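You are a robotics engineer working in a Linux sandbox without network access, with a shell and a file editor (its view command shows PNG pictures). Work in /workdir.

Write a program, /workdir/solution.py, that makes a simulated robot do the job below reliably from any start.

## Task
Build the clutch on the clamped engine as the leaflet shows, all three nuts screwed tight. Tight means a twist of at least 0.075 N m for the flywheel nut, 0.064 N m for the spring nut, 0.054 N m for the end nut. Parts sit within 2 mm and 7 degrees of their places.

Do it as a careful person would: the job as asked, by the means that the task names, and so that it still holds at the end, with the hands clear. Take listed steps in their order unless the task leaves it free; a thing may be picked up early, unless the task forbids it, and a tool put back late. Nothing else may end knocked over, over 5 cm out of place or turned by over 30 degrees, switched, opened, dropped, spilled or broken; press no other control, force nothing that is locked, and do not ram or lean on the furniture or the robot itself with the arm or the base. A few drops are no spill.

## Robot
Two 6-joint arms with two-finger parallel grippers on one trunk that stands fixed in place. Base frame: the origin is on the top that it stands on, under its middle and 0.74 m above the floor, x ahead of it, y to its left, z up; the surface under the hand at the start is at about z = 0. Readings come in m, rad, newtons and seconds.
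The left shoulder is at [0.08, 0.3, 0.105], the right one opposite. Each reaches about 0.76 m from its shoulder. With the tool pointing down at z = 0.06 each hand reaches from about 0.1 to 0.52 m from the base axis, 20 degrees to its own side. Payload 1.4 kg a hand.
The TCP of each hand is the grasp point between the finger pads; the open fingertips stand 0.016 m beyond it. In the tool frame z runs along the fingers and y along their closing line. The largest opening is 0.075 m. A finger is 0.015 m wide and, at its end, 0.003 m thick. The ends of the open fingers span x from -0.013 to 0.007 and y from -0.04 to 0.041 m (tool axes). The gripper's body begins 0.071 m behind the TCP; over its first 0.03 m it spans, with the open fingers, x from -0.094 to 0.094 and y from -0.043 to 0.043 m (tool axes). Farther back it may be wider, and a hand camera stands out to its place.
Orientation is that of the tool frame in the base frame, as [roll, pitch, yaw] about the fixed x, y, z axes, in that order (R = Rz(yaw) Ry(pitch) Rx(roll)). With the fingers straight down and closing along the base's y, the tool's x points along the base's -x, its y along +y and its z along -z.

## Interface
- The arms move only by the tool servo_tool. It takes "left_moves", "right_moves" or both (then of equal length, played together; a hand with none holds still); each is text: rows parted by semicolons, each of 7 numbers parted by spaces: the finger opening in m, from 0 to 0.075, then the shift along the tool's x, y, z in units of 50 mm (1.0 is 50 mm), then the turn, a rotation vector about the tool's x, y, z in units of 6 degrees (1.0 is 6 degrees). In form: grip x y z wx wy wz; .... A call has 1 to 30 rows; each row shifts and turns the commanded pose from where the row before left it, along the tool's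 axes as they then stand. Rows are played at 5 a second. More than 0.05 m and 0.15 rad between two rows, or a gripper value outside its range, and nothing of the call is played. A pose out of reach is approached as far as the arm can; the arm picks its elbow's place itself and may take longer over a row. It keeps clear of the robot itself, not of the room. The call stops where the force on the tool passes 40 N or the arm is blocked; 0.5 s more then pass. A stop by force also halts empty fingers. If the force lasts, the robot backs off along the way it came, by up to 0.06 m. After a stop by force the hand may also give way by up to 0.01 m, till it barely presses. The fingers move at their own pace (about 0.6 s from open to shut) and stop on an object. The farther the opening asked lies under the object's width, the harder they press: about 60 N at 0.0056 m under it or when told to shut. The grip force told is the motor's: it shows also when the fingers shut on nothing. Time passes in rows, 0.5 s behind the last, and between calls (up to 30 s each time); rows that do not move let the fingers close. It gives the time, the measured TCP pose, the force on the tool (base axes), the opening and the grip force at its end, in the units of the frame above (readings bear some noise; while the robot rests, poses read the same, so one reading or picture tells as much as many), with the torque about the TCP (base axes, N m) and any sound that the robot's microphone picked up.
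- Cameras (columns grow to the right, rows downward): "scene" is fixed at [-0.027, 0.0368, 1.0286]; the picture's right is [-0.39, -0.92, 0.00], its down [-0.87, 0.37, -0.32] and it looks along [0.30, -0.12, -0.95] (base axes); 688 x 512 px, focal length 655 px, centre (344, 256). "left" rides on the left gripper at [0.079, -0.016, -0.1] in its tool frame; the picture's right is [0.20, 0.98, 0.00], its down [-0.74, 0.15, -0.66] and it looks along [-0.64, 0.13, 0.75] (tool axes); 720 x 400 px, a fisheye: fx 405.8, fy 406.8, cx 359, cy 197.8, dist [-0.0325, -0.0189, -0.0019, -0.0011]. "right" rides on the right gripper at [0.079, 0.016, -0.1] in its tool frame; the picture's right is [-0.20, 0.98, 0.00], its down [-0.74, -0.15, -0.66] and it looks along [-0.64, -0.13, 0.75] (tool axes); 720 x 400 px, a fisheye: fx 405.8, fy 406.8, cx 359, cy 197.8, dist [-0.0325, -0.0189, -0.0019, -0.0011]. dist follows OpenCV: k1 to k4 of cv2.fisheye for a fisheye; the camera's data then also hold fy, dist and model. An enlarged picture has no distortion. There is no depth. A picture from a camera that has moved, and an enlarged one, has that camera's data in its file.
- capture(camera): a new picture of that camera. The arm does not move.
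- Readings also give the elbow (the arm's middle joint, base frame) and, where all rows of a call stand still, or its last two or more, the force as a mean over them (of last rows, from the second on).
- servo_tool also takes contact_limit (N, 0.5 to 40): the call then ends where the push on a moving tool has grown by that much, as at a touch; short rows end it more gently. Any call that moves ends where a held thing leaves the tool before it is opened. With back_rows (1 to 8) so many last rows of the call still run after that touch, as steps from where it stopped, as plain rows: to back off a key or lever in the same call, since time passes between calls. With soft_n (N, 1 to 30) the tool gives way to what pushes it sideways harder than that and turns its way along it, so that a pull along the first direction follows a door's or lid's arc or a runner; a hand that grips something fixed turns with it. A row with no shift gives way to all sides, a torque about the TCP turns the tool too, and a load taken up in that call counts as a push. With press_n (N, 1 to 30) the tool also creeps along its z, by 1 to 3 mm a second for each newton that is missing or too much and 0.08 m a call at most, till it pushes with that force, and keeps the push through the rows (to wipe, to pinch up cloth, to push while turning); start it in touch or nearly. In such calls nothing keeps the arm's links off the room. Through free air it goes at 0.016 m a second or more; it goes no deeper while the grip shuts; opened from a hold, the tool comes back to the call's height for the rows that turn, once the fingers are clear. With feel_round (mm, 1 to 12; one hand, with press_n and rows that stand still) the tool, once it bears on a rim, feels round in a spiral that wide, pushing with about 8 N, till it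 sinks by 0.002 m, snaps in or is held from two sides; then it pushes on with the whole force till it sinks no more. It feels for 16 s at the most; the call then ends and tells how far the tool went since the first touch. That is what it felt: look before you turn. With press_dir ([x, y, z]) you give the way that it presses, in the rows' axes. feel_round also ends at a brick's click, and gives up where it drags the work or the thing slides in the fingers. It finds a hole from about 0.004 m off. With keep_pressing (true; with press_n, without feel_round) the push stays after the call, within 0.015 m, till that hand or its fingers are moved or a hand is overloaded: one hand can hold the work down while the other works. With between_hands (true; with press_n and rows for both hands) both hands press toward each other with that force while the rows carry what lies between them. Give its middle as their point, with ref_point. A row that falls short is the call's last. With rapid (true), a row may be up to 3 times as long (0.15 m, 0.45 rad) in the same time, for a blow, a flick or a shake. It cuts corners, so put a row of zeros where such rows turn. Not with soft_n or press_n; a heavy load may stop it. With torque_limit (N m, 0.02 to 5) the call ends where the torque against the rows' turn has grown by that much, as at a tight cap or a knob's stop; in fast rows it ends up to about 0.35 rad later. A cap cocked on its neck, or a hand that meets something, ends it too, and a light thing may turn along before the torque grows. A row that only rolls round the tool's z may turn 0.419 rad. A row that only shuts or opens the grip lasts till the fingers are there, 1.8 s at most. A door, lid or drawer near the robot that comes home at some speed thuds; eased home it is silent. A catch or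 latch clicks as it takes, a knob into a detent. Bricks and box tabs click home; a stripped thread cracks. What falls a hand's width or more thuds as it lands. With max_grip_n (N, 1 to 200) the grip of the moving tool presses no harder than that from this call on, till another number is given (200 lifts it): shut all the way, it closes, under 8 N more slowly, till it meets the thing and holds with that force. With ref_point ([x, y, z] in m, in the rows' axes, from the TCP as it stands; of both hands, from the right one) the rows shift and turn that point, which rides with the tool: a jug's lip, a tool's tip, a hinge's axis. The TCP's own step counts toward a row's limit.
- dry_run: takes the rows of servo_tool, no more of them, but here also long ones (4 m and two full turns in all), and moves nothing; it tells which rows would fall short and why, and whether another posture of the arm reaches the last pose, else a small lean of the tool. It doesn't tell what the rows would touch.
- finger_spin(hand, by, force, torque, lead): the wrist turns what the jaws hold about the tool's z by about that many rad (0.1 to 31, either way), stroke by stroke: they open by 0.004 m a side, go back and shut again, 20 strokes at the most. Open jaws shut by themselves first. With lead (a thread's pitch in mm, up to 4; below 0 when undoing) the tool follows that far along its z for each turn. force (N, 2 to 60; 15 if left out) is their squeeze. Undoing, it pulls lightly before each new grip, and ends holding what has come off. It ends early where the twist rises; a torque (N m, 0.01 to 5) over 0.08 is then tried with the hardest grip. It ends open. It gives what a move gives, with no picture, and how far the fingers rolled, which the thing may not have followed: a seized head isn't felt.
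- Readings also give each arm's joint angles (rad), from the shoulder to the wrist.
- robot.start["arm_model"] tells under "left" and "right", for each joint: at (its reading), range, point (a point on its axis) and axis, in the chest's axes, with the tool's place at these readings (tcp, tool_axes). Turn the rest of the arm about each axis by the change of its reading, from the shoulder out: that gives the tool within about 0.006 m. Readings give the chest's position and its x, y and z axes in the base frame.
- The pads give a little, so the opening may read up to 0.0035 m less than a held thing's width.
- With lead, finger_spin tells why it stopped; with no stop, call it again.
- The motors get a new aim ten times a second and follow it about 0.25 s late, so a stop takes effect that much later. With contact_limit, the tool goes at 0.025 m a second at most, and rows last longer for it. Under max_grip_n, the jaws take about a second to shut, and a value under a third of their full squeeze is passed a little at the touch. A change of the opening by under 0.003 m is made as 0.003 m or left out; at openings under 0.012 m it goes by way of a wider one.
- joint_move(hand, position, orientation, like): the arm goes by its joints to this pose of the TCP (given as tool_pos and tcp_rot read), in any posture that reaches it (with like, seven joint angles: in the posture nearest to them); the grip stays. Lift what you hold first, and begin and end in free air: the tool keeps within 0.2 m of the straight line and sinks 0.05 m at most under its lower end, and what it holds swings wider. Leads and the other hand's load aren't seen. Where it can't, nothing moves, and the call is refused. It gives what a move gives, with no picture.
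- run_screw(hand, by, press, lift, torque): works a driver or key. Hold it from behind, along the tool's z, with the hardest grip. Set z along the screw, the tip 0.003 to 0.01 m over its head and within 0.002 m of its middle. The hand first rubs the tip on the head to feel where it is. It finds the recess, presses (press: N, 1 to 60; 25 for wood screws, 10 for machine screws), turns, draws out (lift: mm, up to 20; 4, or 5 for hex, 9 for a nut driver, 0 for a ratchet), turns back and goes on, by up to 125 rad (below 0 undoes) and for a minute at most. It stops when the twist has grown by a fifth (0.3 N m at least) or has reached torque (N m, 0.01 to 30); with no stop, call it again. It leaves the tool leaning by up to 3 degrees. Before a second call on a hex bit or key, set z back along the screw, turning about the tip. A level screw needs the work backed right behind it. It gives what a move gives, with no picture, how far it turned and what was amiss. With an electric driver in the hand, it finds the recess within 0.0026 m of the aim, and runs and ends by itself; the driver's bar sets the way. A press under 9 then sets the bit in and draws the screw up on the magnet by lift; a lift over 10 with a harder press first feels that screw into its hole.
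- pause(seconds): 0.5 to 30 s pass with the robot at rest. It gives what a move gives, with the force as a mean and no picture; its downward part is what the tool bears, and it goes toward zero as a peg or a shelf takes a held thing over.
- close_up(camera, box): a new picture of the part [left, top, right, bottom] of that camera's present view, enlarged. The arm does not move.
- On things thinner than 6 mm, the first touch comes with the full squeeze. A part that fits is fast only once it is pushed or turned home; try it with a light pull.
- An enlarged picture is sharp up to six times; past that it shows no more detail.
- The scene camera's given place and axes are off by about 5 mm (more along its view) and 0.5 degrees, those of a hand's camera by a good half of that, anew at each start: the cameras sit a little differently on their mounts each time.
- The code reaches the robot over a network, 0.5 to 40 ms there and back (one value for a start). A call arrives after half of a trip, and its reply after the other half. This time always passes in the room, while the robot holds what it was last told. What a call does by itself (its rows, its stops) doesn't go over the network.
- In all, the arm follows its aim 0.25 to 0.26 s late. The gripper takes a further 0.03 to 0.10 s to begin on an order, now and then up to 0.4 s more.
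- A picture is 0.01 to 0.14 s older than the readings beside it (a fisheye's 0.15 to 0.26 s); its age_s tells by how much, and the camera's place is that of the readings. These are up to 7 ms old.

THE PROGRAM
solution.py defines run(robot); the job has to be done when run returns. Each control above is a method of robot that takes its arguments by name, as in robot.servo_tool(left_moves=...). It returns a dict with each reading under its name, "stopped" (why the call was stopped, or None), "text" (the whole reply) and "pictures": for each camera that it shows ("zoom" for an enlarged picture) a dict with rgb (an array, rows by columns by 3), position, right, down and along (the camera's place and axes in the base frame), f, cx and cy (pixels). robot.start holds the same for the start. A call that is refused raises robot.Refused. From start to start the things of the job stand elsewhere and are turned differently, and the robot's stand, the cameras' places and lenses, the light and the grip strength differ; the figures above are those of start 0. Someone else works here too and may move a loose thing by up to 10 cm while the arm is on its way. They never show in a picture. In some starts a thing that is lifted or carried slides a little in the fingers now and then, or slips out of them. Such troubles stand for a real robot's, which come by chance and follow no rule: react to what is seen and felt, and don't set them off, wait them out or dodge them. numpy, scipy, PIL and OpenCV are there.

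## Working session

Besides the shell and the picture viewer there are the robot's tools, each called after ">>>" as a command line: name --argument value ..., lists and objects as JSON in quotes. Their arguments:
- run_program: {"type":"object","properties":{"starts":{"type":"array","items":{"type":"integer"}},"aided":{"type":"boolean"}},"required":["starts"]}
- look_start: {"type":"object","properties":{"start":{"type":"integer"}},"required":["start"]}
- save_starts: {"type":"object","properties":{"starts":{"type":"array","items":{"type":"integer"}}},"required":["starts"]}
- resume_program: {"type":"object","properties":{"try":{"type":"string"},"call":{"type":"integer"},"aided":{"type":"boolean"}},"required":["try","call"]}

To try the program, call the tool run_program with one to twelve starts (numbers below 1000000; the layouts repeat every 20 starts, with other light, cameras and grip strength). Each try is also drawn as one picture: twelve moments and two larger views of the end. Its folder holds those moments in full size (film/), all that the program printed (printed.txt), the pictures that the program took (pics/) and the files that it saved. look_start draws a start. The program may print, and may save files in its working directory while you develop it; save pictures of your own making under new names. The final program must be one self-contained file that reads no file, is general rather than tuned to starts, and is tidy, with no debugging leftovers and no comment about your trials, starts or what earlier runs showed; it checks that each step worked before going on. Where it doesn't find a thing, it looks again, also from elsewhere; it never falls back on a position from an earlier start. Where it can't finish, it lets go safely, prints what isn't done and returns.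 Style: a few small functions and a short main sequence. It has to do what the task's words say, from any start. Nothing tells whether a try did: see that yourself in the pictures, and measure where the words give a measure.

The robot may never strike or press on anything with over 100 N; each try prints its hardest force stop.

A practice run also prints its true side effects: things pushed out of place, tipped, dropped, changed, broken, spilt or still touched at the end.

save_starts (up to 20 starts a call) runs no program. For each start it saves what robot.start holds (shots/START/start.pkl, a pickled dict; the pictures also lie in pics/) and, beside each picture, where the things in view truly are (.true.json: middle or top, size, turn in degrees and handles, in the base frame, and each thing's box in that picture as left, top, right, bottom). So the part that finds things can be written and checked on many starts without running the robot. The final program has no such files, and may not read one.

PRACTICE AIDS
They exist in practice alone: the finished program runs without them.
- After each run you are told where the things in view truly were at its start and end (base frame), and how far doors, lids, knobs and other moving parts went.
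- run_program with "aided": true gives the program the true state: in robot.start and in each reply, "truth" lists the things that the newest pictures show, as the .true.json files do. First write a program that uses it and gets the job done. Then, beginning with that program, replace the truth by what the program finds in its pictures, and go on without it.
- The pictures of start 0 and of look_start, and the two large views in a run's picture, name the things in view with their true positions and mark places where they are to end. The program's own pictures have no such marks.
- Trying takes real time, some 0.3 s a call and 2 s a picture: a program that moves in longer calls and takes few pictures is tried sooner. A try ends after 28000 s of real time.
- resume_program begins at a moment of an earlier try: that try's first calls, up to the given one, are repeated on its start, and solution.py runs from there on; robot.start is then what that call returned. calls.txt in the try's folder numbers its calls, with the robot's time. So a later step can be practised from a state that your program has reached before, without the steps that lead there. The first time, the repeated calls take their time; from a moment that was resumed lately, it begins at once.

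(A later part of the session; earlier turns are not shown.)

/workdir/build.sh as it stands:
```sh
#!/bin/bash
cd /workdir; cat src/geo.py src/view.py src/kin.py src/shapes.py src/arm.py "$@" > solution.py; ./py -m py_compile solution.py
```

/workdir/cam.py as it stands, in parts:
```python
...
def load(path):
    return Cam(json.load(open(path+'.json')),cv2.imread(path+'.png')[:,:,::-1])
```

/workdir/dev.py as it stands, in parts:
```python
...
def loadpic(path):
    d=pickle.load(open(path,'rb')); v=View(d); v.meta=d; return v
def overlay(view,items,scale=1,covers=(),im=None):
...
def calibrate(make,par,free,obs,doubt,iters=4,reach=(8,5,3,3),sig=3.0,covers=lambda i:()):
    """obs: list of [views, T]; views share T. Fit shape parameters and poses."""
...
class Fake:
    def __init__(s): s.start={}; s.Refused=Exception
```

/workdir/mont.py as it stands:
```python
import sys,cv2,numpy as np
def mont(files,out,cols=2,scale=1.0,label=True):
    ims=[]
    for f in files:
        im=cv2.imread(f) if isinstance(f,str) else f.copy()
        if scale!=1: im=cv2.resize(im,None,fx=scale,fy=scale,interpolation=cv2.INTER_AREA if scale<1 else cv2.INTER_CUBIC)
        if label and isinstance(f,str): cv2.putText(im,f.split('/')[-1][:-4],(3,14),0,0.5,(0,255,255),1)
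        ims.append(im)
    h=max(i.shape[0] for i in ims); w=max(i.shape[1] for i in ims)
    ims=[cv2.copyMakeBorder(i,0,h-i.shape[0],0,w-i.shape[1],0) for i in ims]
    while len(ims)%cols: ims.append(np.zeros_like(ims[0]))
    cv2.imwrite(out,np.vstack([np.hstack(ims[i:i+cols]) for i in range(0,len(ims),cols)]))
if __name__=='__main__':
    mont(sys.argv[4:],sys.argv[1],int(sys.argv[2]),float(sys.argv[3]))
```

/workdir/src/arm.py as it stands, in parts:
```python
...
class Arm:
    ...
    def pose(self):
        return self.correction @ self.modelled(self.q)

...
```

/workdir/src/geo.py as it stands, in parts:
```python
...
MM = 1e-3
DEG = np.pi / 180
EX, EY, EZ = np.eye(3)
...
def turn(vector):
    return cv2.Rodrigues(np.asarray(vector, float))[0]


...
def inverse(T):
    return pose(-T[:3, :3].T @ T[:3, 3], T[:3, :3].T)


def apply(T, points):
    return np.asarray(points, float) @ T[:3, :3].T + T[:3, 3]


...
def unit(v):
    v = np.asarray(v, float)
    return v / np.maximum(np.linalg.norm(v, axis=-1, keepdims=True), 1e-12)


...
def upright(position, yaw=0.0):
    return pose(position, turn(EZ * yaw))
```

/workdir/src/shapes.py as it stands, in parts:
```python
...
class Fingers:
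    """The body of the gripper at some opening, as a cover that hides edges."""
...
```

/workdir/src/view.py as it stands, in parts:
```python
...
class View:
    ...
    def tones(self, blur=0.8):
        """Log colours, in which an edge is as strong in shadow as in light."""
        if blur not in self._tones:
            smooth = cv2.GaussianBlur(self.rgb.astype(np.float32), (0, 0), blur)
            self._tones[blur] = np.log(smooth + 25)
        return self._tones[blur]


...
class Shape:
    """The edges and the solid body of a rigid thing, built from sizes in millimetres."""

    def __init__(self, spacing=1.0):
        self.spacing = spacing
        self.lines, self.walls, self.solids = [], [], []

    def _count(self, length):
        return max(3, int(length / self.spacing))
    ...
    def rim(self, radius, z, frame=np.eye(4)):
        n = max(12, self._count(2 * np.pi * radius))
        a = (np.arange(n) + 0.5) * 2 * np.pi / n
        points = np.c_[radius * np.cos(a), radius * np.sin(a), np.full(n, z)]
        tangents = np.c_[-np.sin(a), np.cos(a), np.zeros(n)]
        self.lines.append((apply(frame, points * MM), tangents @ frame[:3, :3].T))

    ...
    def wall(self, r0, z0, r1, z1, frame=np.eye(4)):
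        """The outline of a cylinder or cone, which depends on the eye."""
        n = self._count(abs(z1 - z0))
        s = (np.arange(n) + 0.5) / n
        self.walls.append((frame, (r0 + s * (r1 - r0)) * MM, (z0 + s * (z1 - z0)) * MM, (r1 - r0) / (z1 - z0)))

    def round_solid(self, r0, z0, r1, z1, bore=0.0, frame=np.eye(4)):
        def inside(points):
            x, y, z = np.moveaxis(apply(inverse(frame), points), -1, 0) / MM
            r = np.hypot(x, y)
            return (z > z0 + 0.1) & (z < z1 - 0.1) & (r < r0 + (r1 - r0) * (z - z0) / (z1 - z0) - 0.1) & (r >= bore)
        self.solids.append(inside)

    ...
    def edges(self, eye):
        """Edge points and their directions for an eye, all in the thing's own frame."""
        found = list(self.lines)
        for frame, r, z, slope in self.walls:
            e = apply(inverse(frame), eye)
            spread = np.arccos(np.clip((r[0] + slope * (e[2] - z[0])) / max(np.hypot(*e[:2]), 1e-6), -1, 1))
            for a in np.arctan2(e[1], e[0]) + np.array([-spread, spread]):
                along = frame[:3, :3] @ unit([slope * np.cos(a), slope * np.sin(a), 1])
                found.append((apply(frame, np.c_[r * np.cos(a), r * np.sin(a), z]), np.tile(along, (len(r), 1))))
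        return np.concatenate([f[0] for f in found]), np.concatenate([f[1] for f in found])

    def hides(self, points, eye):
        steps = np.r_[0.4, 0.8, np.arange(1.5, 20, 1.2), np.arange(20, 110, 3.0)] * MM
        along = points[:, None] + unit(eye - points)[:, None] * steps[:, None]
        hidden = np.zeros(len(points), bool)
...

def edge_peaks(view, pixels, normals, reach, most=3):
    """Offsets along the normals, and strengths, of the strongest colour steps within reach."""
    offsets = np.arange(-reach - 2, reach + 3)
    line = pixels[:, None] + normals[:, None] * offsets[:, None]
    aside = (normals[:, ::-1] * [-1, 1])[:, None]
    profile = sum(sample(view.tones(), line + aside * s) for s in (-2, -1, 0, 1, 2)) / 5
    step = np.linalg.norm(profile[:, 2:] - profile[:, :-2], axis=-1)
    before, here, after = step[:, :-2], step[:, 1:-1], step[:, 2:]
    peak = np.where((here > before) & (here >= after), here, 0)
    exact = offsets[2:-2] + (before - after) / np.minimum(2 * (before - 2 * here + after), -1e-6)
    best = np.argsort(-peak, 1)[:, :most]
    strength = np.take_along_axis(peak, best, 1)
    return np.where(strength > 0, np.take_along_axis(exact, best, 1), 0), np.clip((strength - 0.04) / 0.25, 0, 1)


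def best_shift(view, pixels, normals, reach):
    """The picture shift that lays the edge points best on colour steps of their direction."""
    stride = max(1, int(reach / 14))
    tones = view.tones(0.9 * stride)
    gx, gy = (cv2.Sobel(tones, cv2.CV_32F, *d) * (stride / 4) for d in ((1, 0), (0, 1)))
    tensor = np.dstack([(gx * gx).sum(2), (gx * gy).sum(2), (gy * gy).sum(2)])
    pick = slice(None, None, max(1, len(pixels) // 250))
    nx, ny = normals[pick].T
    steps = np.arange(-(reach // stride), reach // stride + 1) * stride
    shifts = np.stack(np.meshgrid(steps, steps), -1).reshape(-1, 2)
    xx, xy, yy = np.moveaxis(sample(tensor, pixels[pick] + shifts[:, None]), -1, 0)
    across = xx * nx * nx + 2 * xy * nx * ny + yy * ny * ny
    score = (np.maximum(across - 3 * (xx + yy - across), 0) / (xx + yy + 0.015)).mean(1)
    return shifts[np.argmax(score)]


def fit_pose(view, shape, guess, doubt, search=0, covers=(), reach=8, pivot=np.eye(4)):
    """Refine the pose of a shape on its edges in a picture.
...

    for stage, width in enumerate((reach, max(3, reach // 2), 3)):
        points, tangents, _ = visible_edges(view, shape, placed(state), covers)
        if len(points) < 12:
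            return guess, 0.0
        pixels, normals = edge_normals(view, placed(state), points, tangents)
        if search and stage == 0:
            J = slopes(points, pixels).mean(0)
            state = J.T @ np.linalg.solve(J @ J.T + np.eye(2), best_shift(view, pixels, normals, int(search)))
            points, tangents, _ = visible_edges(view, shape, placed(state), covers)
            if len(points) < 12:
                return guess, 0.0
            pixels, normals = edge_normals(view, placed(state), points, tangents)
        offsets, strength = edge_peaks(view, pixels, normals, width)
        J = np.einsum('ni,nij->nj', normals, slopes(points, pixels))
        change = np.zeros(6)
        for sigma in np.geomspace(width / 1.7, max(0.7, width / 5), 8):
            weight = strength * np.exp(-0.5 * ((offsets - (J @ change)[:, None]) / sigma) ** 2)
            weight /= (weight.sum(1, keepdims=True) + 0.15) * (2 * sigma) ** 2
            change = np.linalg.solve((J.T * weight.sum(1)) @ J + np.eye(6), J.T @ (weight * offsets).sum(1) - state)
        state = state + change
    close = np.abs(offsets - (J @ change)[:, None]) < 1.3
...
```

```bash
cd /workdir && ./py -c "
from dev import *
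a=[loadpic(f'runs/021_start0/pic{i:03d}.pkl') for i in (47,48,49,50)]
ims=[]
for v in a:
    red=(v.rgb[...,0].astype(int)-v.rgb[...,1]>40)&(v.rgb[...,0].astype(int)-v.rgb[...,2]>40)
    ys,xs=np.nonzero(red); c=np.array([xs.mean(),ys.mean()]).astype(int); h=195
    ims.append(cv2.resize(v.rgb[max(0,c[1]-h):c[1]+h,c[0]-h:c[0]+h,::-1],(720,720),interpolation=cv2.INTER_CUBIC))
    print(v.pose[:3,3], v.meta['hand'][:3,3],v.meta['fit'][:3,3])
mont(ims,'v/a.png',2)"
```

```text
[0.16 0.11 0.13] [0.26 0.09 0.05] [ 0.26  0.09 -0.  ]
[0.17 0.11 0.11] [0.26 0.09 0.03] [ 0.26  0.09 -0.  ]
[0.17 0.11 0.12] [0.26 0.09 0.04] [0.26 0.09 0.02]
[ 0.24 -0.16  0.25] [ 0.33 -0.13  0.16] [ 0.34 -0.13  0.14]
```

View /workdir/v/a.png

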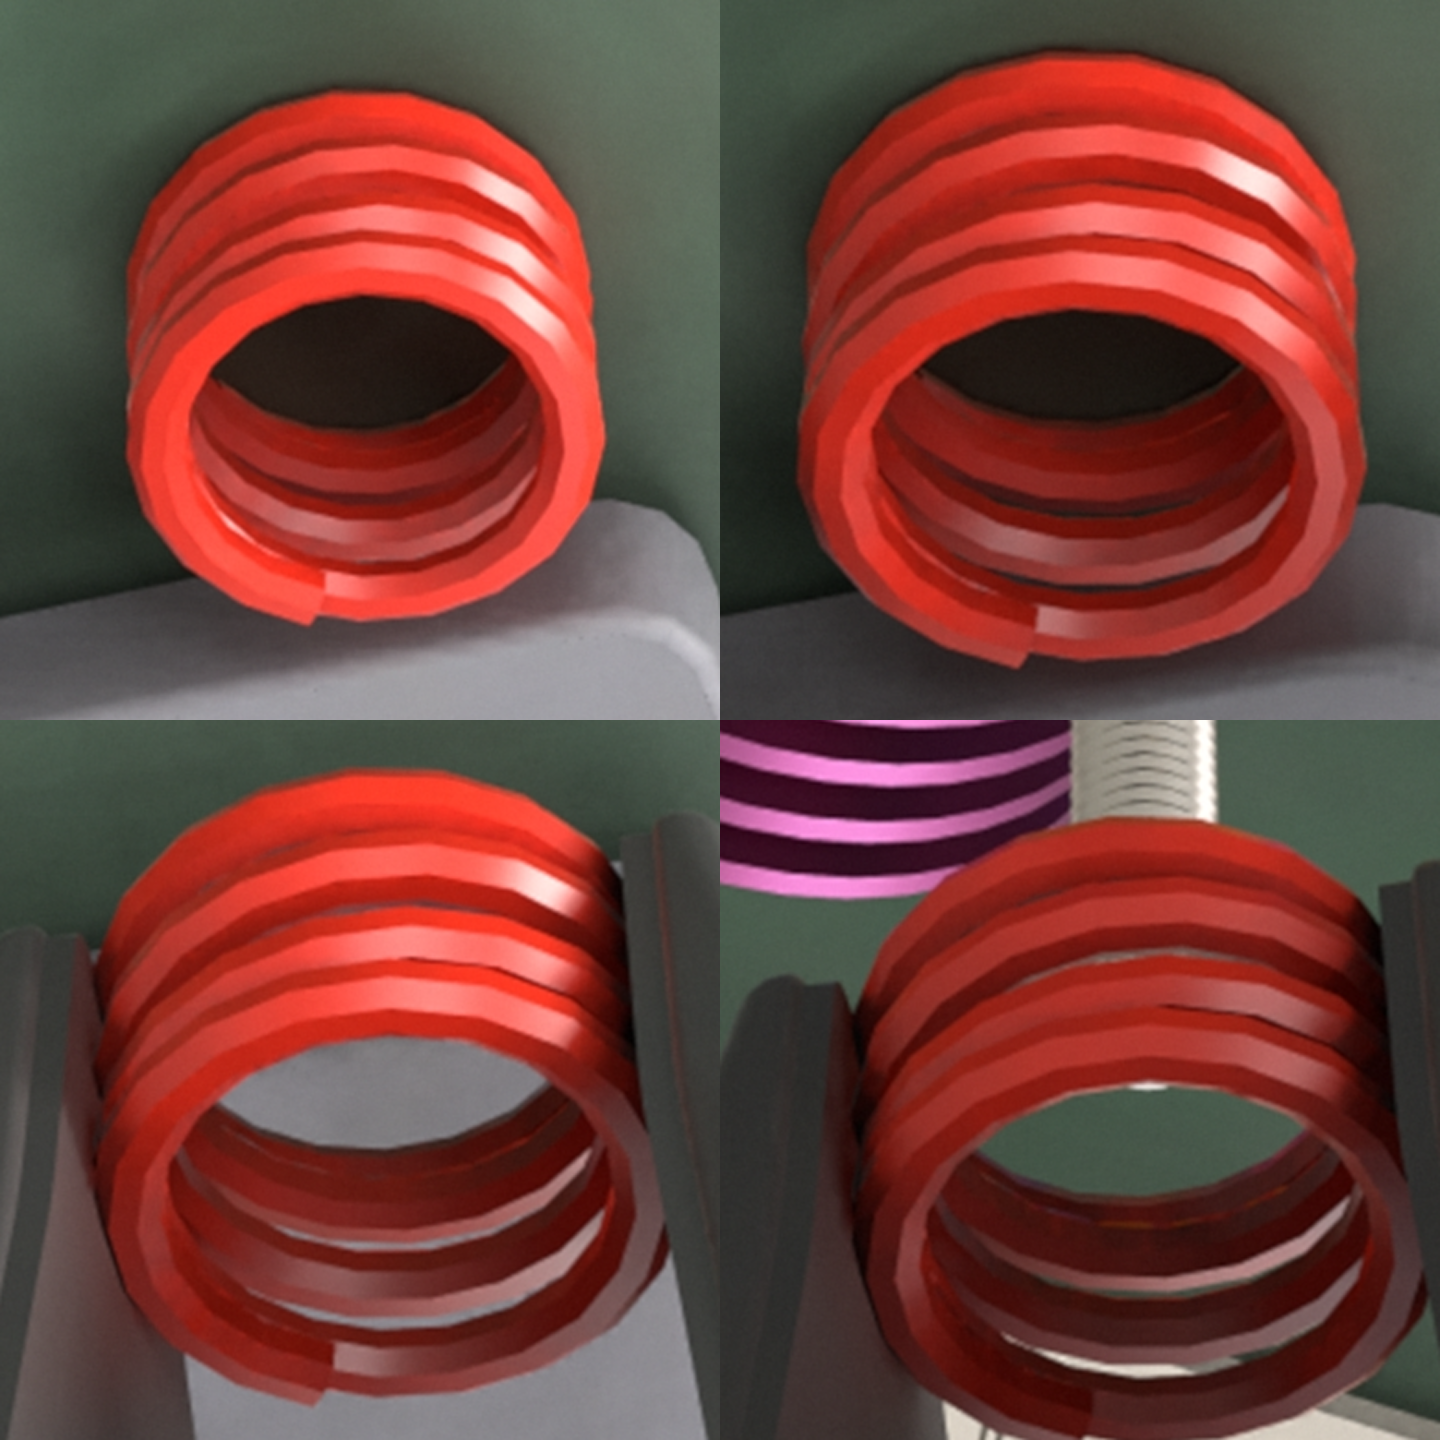

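```bash
cd /workdir && cat > /tmp/a.py <<'E'
from dev import *
for f in ['020_start0/state_fnut','020_start0/state_fnut_tight']+['021_start0/state_'+x for x in ('pressure_plate','yellow_clutch_shoe','clutch_spring','loose_spring','spring_nut')]:
    d=pickle.load(open(f'runs/{f}.pkl','rb')); print(f,d[3]['flywheel nut'],d[3]['blue flywheel']['yaw'])
E
./py /tmp/a.py; tail -22 runs/020_start0/log.txt; cat runs/021_start0/printed.txt | tail -20; cat runs/020_start0/printed.txt | tail
```

```text
020_start0/state_fnut {'name': 'flywheel nut', 'centre': [0.335, -0.13, 0.108], 'size': [0.014, 0.014, 0.018], 'yaw': 150.0, 'tilt': 0, 'foot_top_z': [0.099, 0.117]} -112.0
020_start0/state_fnut_tight {'name': 'flywheel nut', 'centre': [0.335, -0.13, 0.103], 'size': [0.014, 0.014, 0.018], 'yaw': 150.0, 'tilt': 0, 'foot_top_z': [0.094, 0.112]} -112.0
021_start0/state_pressure_plate {'name': 'flywheel nut', 'centre': [0.335, -0.13, 0.103], 'size': [0.014, 0.014, 0.018], 'yaw': 142.0, 'tilt': 0, 'foot_top_z': [0.094, 0.112]} -112.0
021_start0/state_yellow_clutch_shoe {'name': 'flywheel nut', 'centre': [0.335, -0.13, 0.103], 'size': [0.014, 0.014, 0.018], 'yaw': 142.0, 'tilt': 0, 'foot_top_z': [0.094, 0.112]} -112.0
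021_start0/state_clutch_spring {'name': 'flywheel nut', 'centre': [0.335, -0.13, 0.103], 'size': [0.014, 0.014, 0.018], 'yaw': 142.0, 'tilt': 0, 'foot_top_z': [0.094, 0.112]} -112.0
021_start0/state_loose_spring {'name': 'flywheel nut', 'centre': [0.335, -0.13, 0.103], 'size': [0.014, 0.014, 0.018], 'yaw': 142.0, 'tilt': 0, 'foot_top_z': [0.094, 0.112]} -112.0
021_start0/state_spring_nut {'name': 'flywheel nut', 'centre': [0.335, -0.13, 0.103], 'size': [0.014, 0.014, 0.018], 'yaw': 142.0, 'tilt': 0, 'foot_top_z': [0.094, 0.112]} -112.0
  off [ 0.45  0.61  1.05 -0.22 -0.19  0.11]
  lower to 142.0 None [ 0.31 -0.53  1.47 -0.09  0.14 -0.02] F [1.4 0.9 0.7] 
  lower to 120.0 None [-0.63 -0.58  0.43  0.36  0.15 -0.19] F [1.2 1.2 0.8] 
  lower to 100.0 None [-0.24 -0.48  0.2   0.26  0.1  -0.19] F [1.2 1.4 1.1] 
  lower to 95.0 None [-0.33 -0.3   3.87 -0.07 -0.23 -0.15] F [1.9 2.  5.3] 
  placed 0.74 [ 0.05  0.04 98.7  -0.31 -0.85 89.77] {'name': 'flywheel nut', 'centre': [0.335, -0.13, 0.108], 'size': [0.014, 0.014, 0.018], 'yaw': 150.0, 'tilt': 0, 'foot_top_z': [0.099, 0.117]}
STATE fnut call 170
  learn 0.78 [ 1.82 -0.02 -0.17 -0.1   0.12 -0.13]
0 None 0.0107 lag -0.64 tz 0.07 [] | fit 0.54 [-0.15 -0.06 99.  ] -39.0 [0.099, 0.117] fly -112.0
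1 None 0.0107 lag -0.26 tz 0.04 [] | fit 0.81 [-0.4   1.45 98.51] 128.0 [0.098, 0.116] fly -112.0
2 None 0.0109 lag -0.77 tz 0.09 [] | fit 0.82 [-1.05  0.88 97.56] -66.0 [0.098, 0.116] fly -112.0
3 None 0.0107 lag -0.82 tz 0.09 [] | fit 0.86 [-1.18  1.94 97.3 ] 101.0 [0.097, 0.115] fly -112.0
4 None 0.0107 lag -0.31 tz 0.09 [] | fit 0.79 [-0.88  1.63 97.34] -94.0 [0.097, 0.115] fly -112.0
5 None 0.0108 lag -0.71 tz 0.09 [] | fit 0.83 [-1.1   1.21 96.53] 74.0 [0.097, 0.115] fly -112.0
6 None 0.0108 lag -0.32 tz 0.06 [] | fit 0.78 [-0.95  1.26 96.21] -121.0 [0.096, 0.114] fly -112.0
7 None 0.0107 lag -0.42 tz 0.03 [] | fit 0.81 [-0.92  1.59 95.1 ] 45.0 [0.096, 0.114] fly -112.0
8 None 0.0108 lag -0.66 tz 0.1 [] | fit 0.82 [-0.89  1.29 94.86] -146.0 [0.095, 0.113] fly -112.0
9 None 0.0108 lag -0.61 tz 0.04 [] | fit 0.7 [-1.27  1.54 95.15] 18.0 [0.095, 0.113] fly -112.0
10 None 0.0107 lag -0.55 tz 0.06 [] | fit 0.79 [-1.38  2.02 93.92] -175.0 [0.094, 0.112] fly -112.0
11 None 0.0107 lag -1.05 tz 0.19 [] | fit 0.57 [-1.16  2.39 94.27] 150.0 [0.094, 0.112] fly -112.0
12 None 0.0107 lag -1.34 tz 0.19 [] | fit 0.56 [-1.01  1.86 93.98] 150.0 [0.094, 0.112] fly -112.0
STATE fnut_tight call 267
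Traceback (most recent call last):
  File "solution.py", line 1053, in run
    G=choose_grasp(A,W,part,W['at'][part.name],sy); held=pick(A,W,part,G)
                                                         ~~~~^^^^^^^^^^^^
  File "solution.py", line 899, in pick
    A.travel(pose(EZ*0.03)@P@G,obstacles(W)); A.grip(A.opening)
    ~~~~~~~~^^^^^^^^^^^^^^^^^^^^^^^^^^^^^^^^
  File "solution.py", line 761, in travel
    raise Trouble('there is no free way to a pose')
<run_path>.Trouble: there is no free way to a pose
```

```bash
cd /workdir && ./py -c "
from dev import *
ims=[]
for s in range(20):
    im=cv2.imread(f'shots/{s}/pics/000_scene.png'); im=cv2.resize(im,(400,298),interpolation=cv2.INTER_AREA); cv2.putText(im,str(s),(3,16),0,0.6,(0,255,255),2); ims.append(im)
mont(ims,'v/a.png',4)"; cat exp/grid.py exp/top.py
```

```text
from dev import *
def ortho(v,T,ax,val,ur,vr,res,flip=False):
    """resample the picture onto a plane of frame T; ax = (u axis, v axis, fixed axis); mm"""
    us=np.arange(ur[0],ur[1],res); vs=np.arange(vr[0],vr[1],res)
    P=np.zeros((len(vs),len(us),3)); P[...,ax[0]]=us[None]; P[...,ax[1]]=vs[:,None]; P[...,ax[2]]=val
    uv=v.project(apply(T,P*MM)); im=sample(v.rgb,uv)[:,:,::-1].copy(); im[~v.shows(uv)]=0
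    im=(255*(im/255.)**0.7).astype(np.uint8)
    st=10 if res<0.3 else 20
    if res<0.06: st=2
    for u in range(int(np.ceil(ur[0]/st))*st,int(ur[1]),st):
        i=int(round((u-ur[0])/res)); im[::4,i]=(0,255,255); cv2.putText(im,str(u),(i-10,10),0,0.35,(0,0,255),1)
    for w in range(int(np.ceil(vr[0]/st))*st,int(vr[1]),st):
        i=int(round((w-vr[0])/res)); im[i,::4]=(0,255,255); cv2.putText(im,str(w),(0,i),0,0.35,(0,0,255),1)
    return im
from dev import *
ims=[]
for s in [0,2,4,5,6,7,10,11,13,14,15,16]:
    v=View(start(s)['pictures']['scene'])
    xs=np.arange(0.7,-0.1,-0.0025); ys=np.arange(0.4,-0.7,-0.0025)
    P=np.stack([*np.meshgrid(xs,ys,indexing='ij'),np.zeros((len(xs),len(ys)))],-1)
    uv=v.project(P); im=sample(v.rgb,uv)[:,:,::-1].copy(); im[~v.shows(uv)]=0
    for y in (-0.6,-0.5,-0.4,0): im[::3,int(round((0.4-y)/0.0025))]=(0,255,255)
    for x in (0.5,0.6,0): im[int(round((0.7-x)/0.0025)),::3]=(0,255,255)
    cv2.putText(im,str(s),(5,20),0,0.7,(0,0,255),2); ims.append(im)
mont(ims,'v/a.png',3,1)
```

View /workdir/v/a.png

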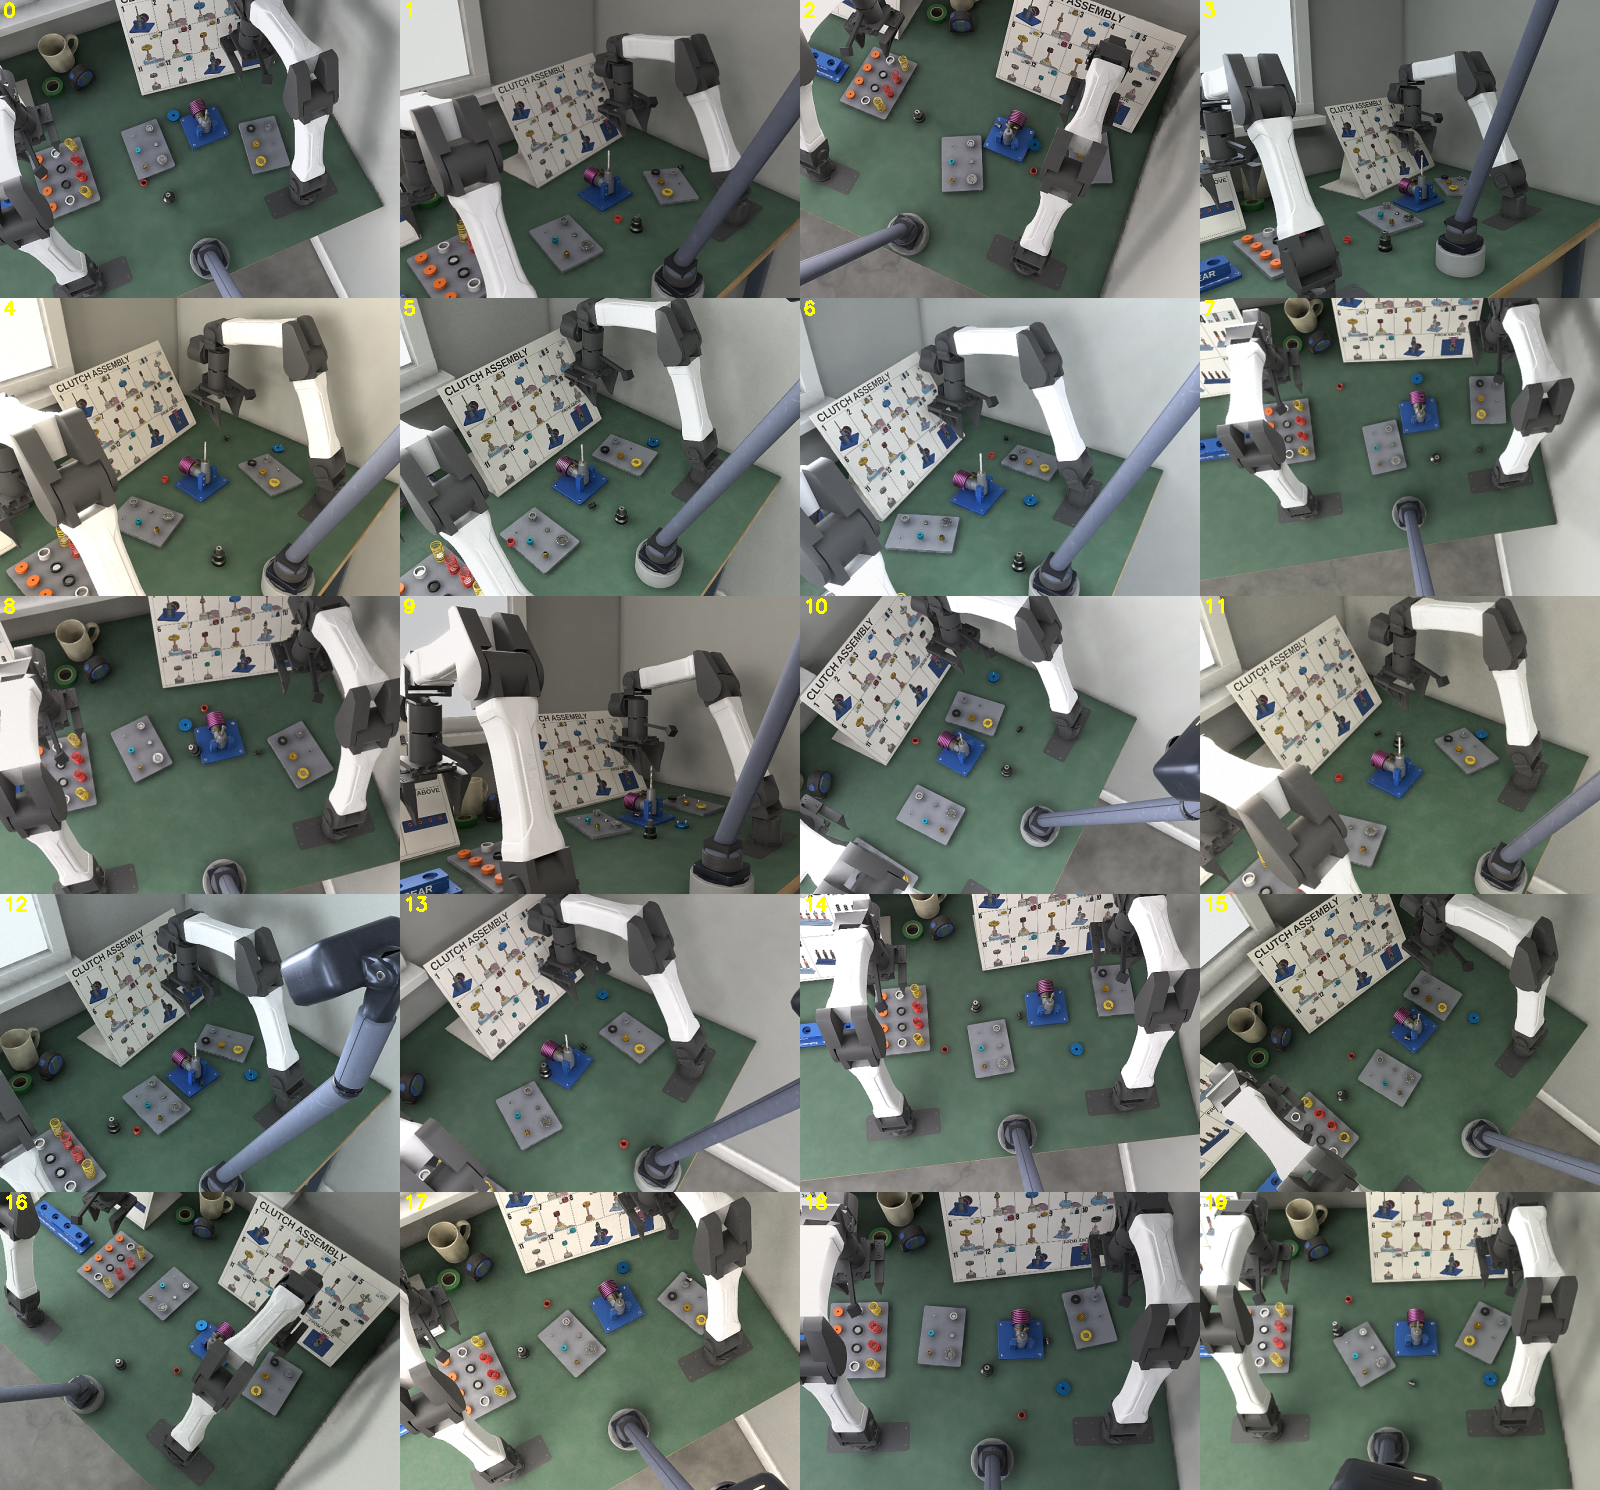

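```bash
cd /workdir && python3 - <<'E'
import re
s=open('src/view.py').read()
s=s.replace('''    def __init__(self, spacing=1.0):
        self.spacing = spacing
        self.lines, self.walls, self.solids = [], [], []
''','''    def __init__(self, spacing=1.0):
        self.spacing = spacing
        self.lines, self.walls, self.wires, self.solids = [], [], [], []
        self.tint = np.eye(3)
''')
s=s.replace('''    def round_solid(self, r0''','''    def hoop(self, radius, z, wire):
        """A ring of round wire; only the parts of its outline that are seen against the background count."""
        self.rim(radius, z)
        self.wires.append((*self.lines.pop(), wire * MM))

    def round_solid(self, r0''')
s=s.replace('''        return np.concatenate([f[0] for f in found]), np.concatenate([f[1] for f in found])

    def hides(self, points, eye):
        steps = np.r_[0.4, 0.8, np.arange(1.5, 20, 1.2), np.arange(20, 110, 3.0)] * MM
''','''        for points, tangents, wire in self.wires:
            found += [(points + side * wire * unit(np.cross(tangents, eye - points)), tangents) for side in (-1, 1)]
        return np.concatenate([f[0] for f in found]), np.concatenate([f[1] for f in found])

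    def hides(self, points, eye):
        steps = np.r_[0.4, 0.8, np.arange(1.5, 20, 1.2), np.arange(20, 110, 3.0)] * MM
        steps = np.r_[steps, -steps] if self.wires else steps
''')
s=s.replace('''def edge_peaks(view, pixels, normals, reach, most=3):''','''def edge_peaks(view, pixels, normals, reach, tint=np.eye(3), most=3):''')
s=s.replace('''for s in (-2, -1, 0, 1, 2)) / 5
''','''for s in (-2, -1, 0, 1, 2)) @ tint / 5
''')
s=s.replace('''def best_shift(view, pixels, normals, reach):''','''def best_shift(view, pixels, normals, reach, tint):''')
s=s.replace('''    tones = view.tones(0.9 * stride)
''','''    tones = cv2.transform(view.tones(0.9 * stride), tint.T)
''')
s=s.replace("best_shift(view, pixels, normals, int(search))","best_shift(view, pixels, normals, int(search), shape.tint)")
s=s.replace("edge_peaks(view, pixels, normals, width)","edge_peaks(view, pixels, normals, width, shape.tint)")
open('src/view.py','w').write(s)
E
cat > /tmp/a.py <<'E'
from dev import *
def spring(r=7.65,w=1.0,z0=1.0,z1=9.6,ro=8.65):
    s=Shape(0.5); s.hoop(r,z0,w); s.hoop(r,z1,w); s.wall(ro,z0+1,ro,z1-1); s.round_solid(r+w-0.15,z0,r+w-0.15,z1,r-w+0.25)
    s.tint=np.array([[0.4,0.4,0],[-0.4,0,0],[0,-0.4,0]]); return s
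vs=[loadpic(f'runs/021_start0/pic{i:03d}.pkl') for i in (47,48,49,50)]
par=dict(r=7.65,w=1.0,z0=1.0,z1=9.6,ro=8.65)
obs=[]
for k,v in enumerate(vs):
    cov=[(Fingers(v.meta['w']),v.meta['hand'])]
    T=v.meta['fit'] if k>1 else upright([*v.meta['fit'][:2,3],0])
    U,q=fit_pose(v,spring(),T,np.r_[[2*MM]*3,0.01,0.01,0.01],60,cov,12); U,q=fit_pose(v,spring(),U,np.r_[[2*MM]*3,0.02,0.02,0.01],0,cov,6)
    print(q,U[:3,3]*1000,v.meta['fit'][:3,3]*1000,U[:3,2]/DEG,(inverse(v.meta['hand'])@U)[:3,3]*1000); obs.append([[v],U])
ims=[overlay(v,[(spring(),U)],covers=[(Fingers(v.meta['w']),v.meta['hand'])]) for (v,),U in obs]
mont(ims,'v/a.png',2,0.8)
E
./py /tmp/a.py
```

```text
0.7263681592039801 [255.05  89.32   4.28] [259.99  88.41  -2.6 ] [ 1.18 -0.89 57.28] [ 8.63  0.22 45.98]
0.5876981983590033 [256.78  88.37   3.27] [260.8   87.22  -1.72] [ 0.63 -0.9  57.29] [ 5.89 -2.1  21.55]
0.5036702693409888 [261.13  86.17  17.4 ] [262.63  86.3   16.3 ] [ 3.84  2.35 57.12] [ 0.27 -0.18 19.11]
0.47895689698077076 [ 335.21 -132.14  145.2 ] [ 336.97 -130.84  143.6 ] [-1.4   1.1  57.27] [ 0.01 -0.22 19.36]
```

View /workdir/v/a.png

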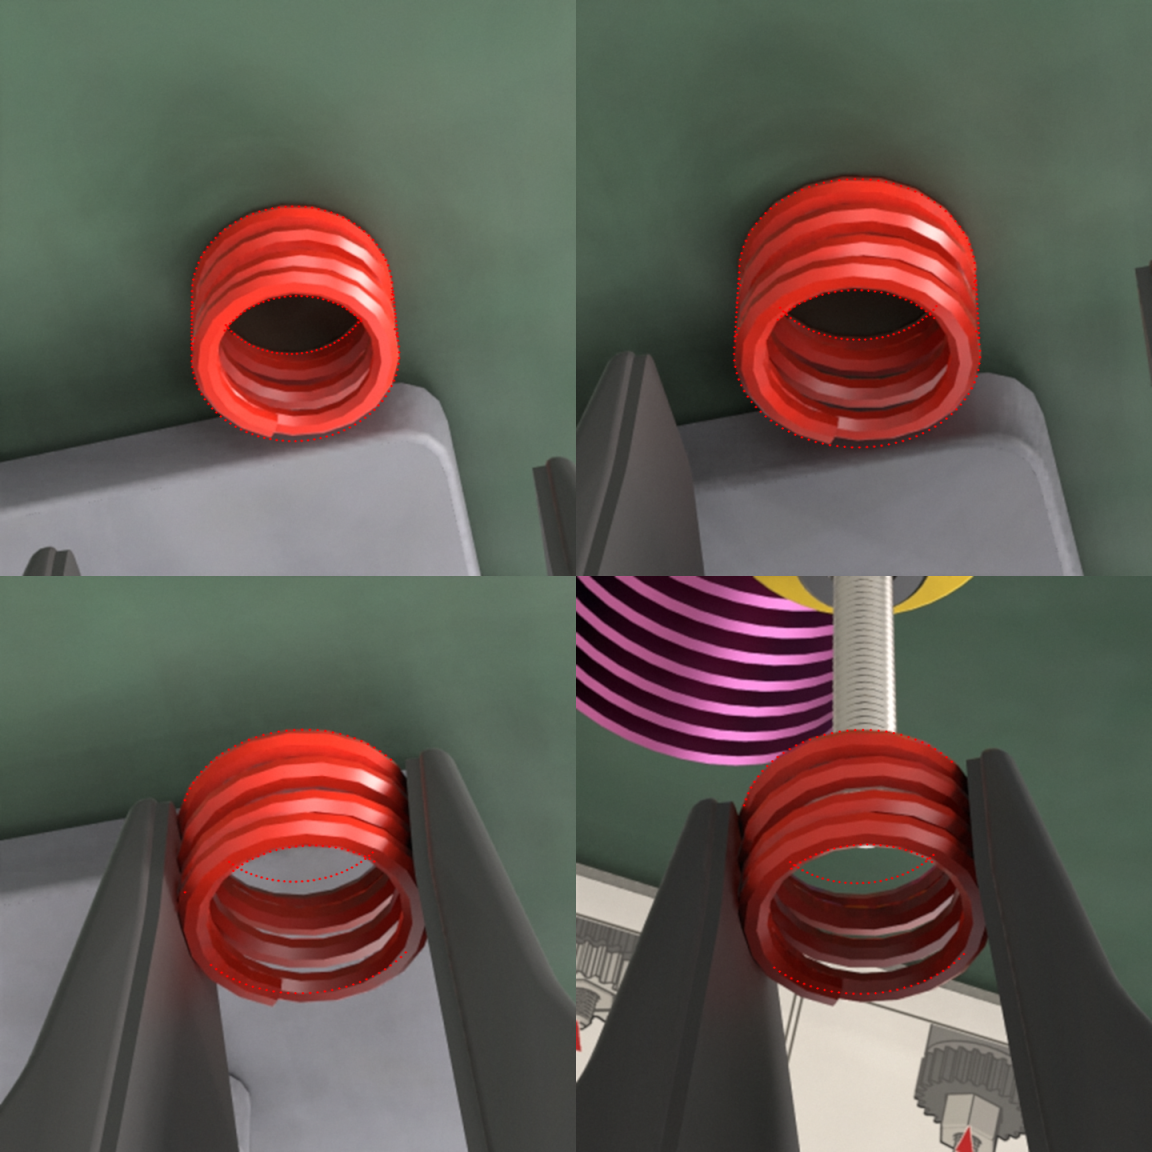

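```bash
cd /workdir && cat > /tmp/a.py <<'E'
from dev import *
def spring(r=7.85,w=1.05,z0=1.0,z1=9.6,ro=8.9):
    s=Shape(0.5); s.hoop(r,z0,w); s.hoop(r,z1,w); s.wall(ro,2,ro,8.6); s.round_solid(8.7,1,8.7,9.6,7.1)
    s.tint=np.array([[0.4,0.4,0],[-0.4,0,0],[0,-0.4,0]]); return s
vs=[loadpic(f'runs/021_start0/pic{i:03d}.pkl') for i in (47,48,49,50)]
par=dict(r=7.85,w=1.05,z0=1.0,z1=9.6,ro=8.9)
obs=[]; cov=lambda i:[(Fingers(vs[i].meta['w']),vs[i].meta['hand'])]
for k,v in enumerate(vs):
    T=v.meta['fit'] if k>1 else upright([*v.meta['fit'][:2,3],0])
    ray=unit(v.pose[:3,3]-T[:3,3]); best=[]
    for d in np.arange(-4,14,2)*MM:
        U,q=fit_pose(v,spring(),pose(ray*d)@T,np.r_[[2*MM]*3,0.01,0.01,0.01],60,cov(k),12); U,q=fit_pose(v,spring(),U,np.r_[[2*MM]*3,0.02,0.02,0.01],0,cov(k),6); best.append((q,U))
    print([round(b[0],2) for b in best]); q,U=max(best,key=lambda b:b[0])
    print(q,U[:3,3]*1000,v.meta['fit'][:3,3]*1000,U[:3,2]/DEG,(inverse(v.meta['hand'])@U)[:3,3]*1000); obs.append([[v],U])
par=calibrate(spring,par,['r','w','z1','ro'],obs,np.r_[[1*MM]*3,0.005,0.005,0.01],iters=4,reach=(10,6,4,4),sig=1.0,covers=cov)
for k,((v,),U) in enumerate(obs):
    U,q=fit_pose(v,spring(**par),U,np.r_[[2*MM]*3,0.02,0.02,0.01],0,cov(k),6); print(q,U[:3,3]*1000,U[:3,2]/DEG,(inverse(v.meta['hand'])@U)[:3,3]*1000)
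ims=[]
for k,((v,),U) in enumerate(obs):
    ims.append(overlay(v,[(spring(),pose([9,9,9])),(spring(**par),U)],covers=cov(k))[170:590,160:580])
mont(ims,'v/a.png',4,0.9)
E
./py /tmp/a.py
```

```text
[0.71, 0.72, 0.72, 0.72, 0.72, 0.72, 0.72, 0.72, 0.72]
0.7210173883889539 [257.5   88.89   0.91] [259.99  88.41  -2.6 ] [ 1.49 -0.97 57.27] [ 6.8  -0.19 49.73]
[0.61, 0.61, 0.62, 0.61, 0.62, 0.61, 0.61, 0.61, 0.32]
0.6154413969712077 [258.93  87.83   0.73] [260.8   87.22  -1.72] [ 0.98 -0.9  57.28] [ 4.14 -2.55 24.41]
[0.55, 0.55, 0.54, 0.55, 0.55, 0.53, 0.52, 0.52, 0.51]
0.5520388541540412 [262.93  85.78  15.36] [262.63  86.3   16.3 ] [ 4.2   2.26 57.1 ] [-1.27 -0.48 21.37]
[0.46, 0.47, 0.48, 0.46, 0.46, 0.46, 0.46, 0.47, 0.41]
0.4793626460545736 [ 335.31 -131.84  145.51] [ 336.97 -130.84  143.6 ] [-2.14 -0.38 57.25] [-0.27 -0.01 19.09]
median res 0.649 646
median res 0.546 649
median res 0.471 630
median res 0.469 625
r=7.77, w=1.18, z1=9.47, ro=8.87
0.7215744177567317 [257.77  88.85   0.76] [ 0.33 -0.72 57.29] [ 6.56 -0.23 49.92]
0.6353954925957146 [259.26  87.76   0.53] [-0.07 -0.56 57.29] [ 3.84 -2.61 24.65]
0.5432784728708044 [263.51  85.63  14.86] [ 3.19  2.41 57.16] [-1.79 -0.59 21.94]
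0.5592551862006744 [ 334.73 -132.24  146.65] [-4.69  1.06 57.09] [ 0.21 -0.11 17.84]
```

View /workdir/v/a.png

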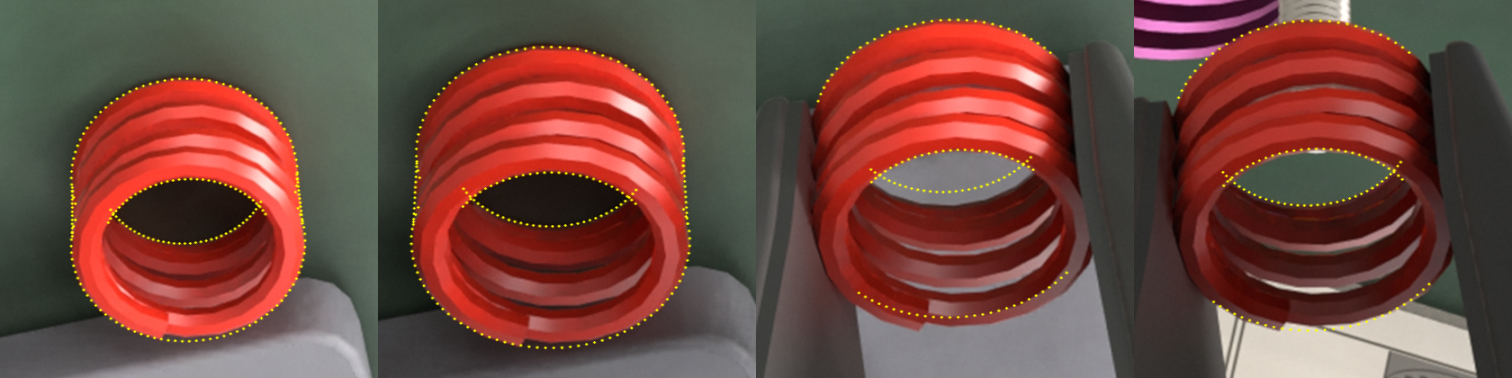

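```bash
cd /workdir && cat > /tmp/a.py <<'E'
from dev import *
def spring(r=7.8,w=1.15,z0=1.0,z1=9.5,ro=8.9):
    s=Shape(0.5); s.hoop(r,z0,w); s.hoop(r,z1,w); s.wall(ro,2,ro,8.6); s.round_solid(8.7,1,8.7,9.6,7.1)
    s.tint=np.array([[0.4,0.4,0],[-0.4,0,0],[0,-0.4,0]]); return s
vs=[loadpic(f'runs/021_start0/pic{i:03d}.pkl') for i in (49,50)]
ims=[]
for k,v in enumerate(vs):
    H=v.meta['hand']; cov=[(Fingers(v.meta['w']+0.0012),H)]
    T=v.meta['fit']; c=apply(T,[0,0,0.005]); best=[]
    for d in np.arange(-20,21,5)*DEG:
        G=pose(c,turn(H[:3,1]*d))@pose(-c)@T
        U,q=fit_pose(v,spring(),G,np.r_[[2*MM]*3,0.05,0.05,0.01],60,cov,12,pose(EZ*0.005)); U,q=fit_pose(v,spring(),U,np.r_[[2*MM]*3,0.05,0.05,0.01],0,cov,8,pose(EZ*0.005)); best.append((q,U))
        L=inverse(H)@U; print(round(d/DEG),round(q,2),L[:3,3]*1000,L[:3,2]/DEG)
    q,U=max(best,key=lambda b:b[0])
    ims.append(overlay(v,[(spring(),pose([9,9,9])),(spring(),U)],covers=cov)[170:620,160:600])
mont(ims,'v/a.png',2,1.3)
E
./py /tmp/a.py
```

```text
-20 0.32 [-3.96 -0.63 22.87] [  6.15  -3.49 -56.86]
-15 0.31 [-3.93 -0.62 22.84] [  6.08  -3.68 -56.85]
-10 0.48 [-1.62 -0.42 20.44] [ -3.76   2.23 -57.13]
-5 0.56 [ 0.86  0.12 16.73] [ -7.03   1.02 -56.85]
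0 0.52 [-1.69 -0.62 21.84] [-10.51   1.   -56.32]
5 0.51 [-1.68 -0.61 21.83] [-10.5    0.98 -56.32]
10 0.35 [-2.78 -1.12 25.45] [-19.08   3.13 -53.93]
15 0.43 [-0.15 -0.3  21.92] [-22.44   3.65 -52.59]
20 0.35 [ 1.07  0.13 20.24] [-23.94   3.18 -51.96]
-20 0.3 [-3.16 -0.35 21.98] [  5.32  -4.46 -56.87]
-15 0.3 [-3.35 -0.44 22.24] [  5.32  -4.24 -56.89]
-10 0.42 [-1.87 -0.73 21.03] [ -4.43   3.27 -57.03]
-5 0.6 [ 0.26 -0.13 17.79] [ -7.41   1.61 -56.79]
0 0.59 [-0.13 -0.17 18.42] [ -7.05  -0.01 -56.86]
5 0.49 [-1.92 -0.75 22.04] [ -9.95   1.82 -56.4 ]
10 0.47 [-4.55 -1.6  27.8 ] [-16.34   2.88 -54.84]
15 0.41 [-3.9  -1.38 26.94] [-17.68   2.1  -54.46]
20 0.29 [-0.59 -0.42 22.85] [-24.67   2.24 -51.67]
```

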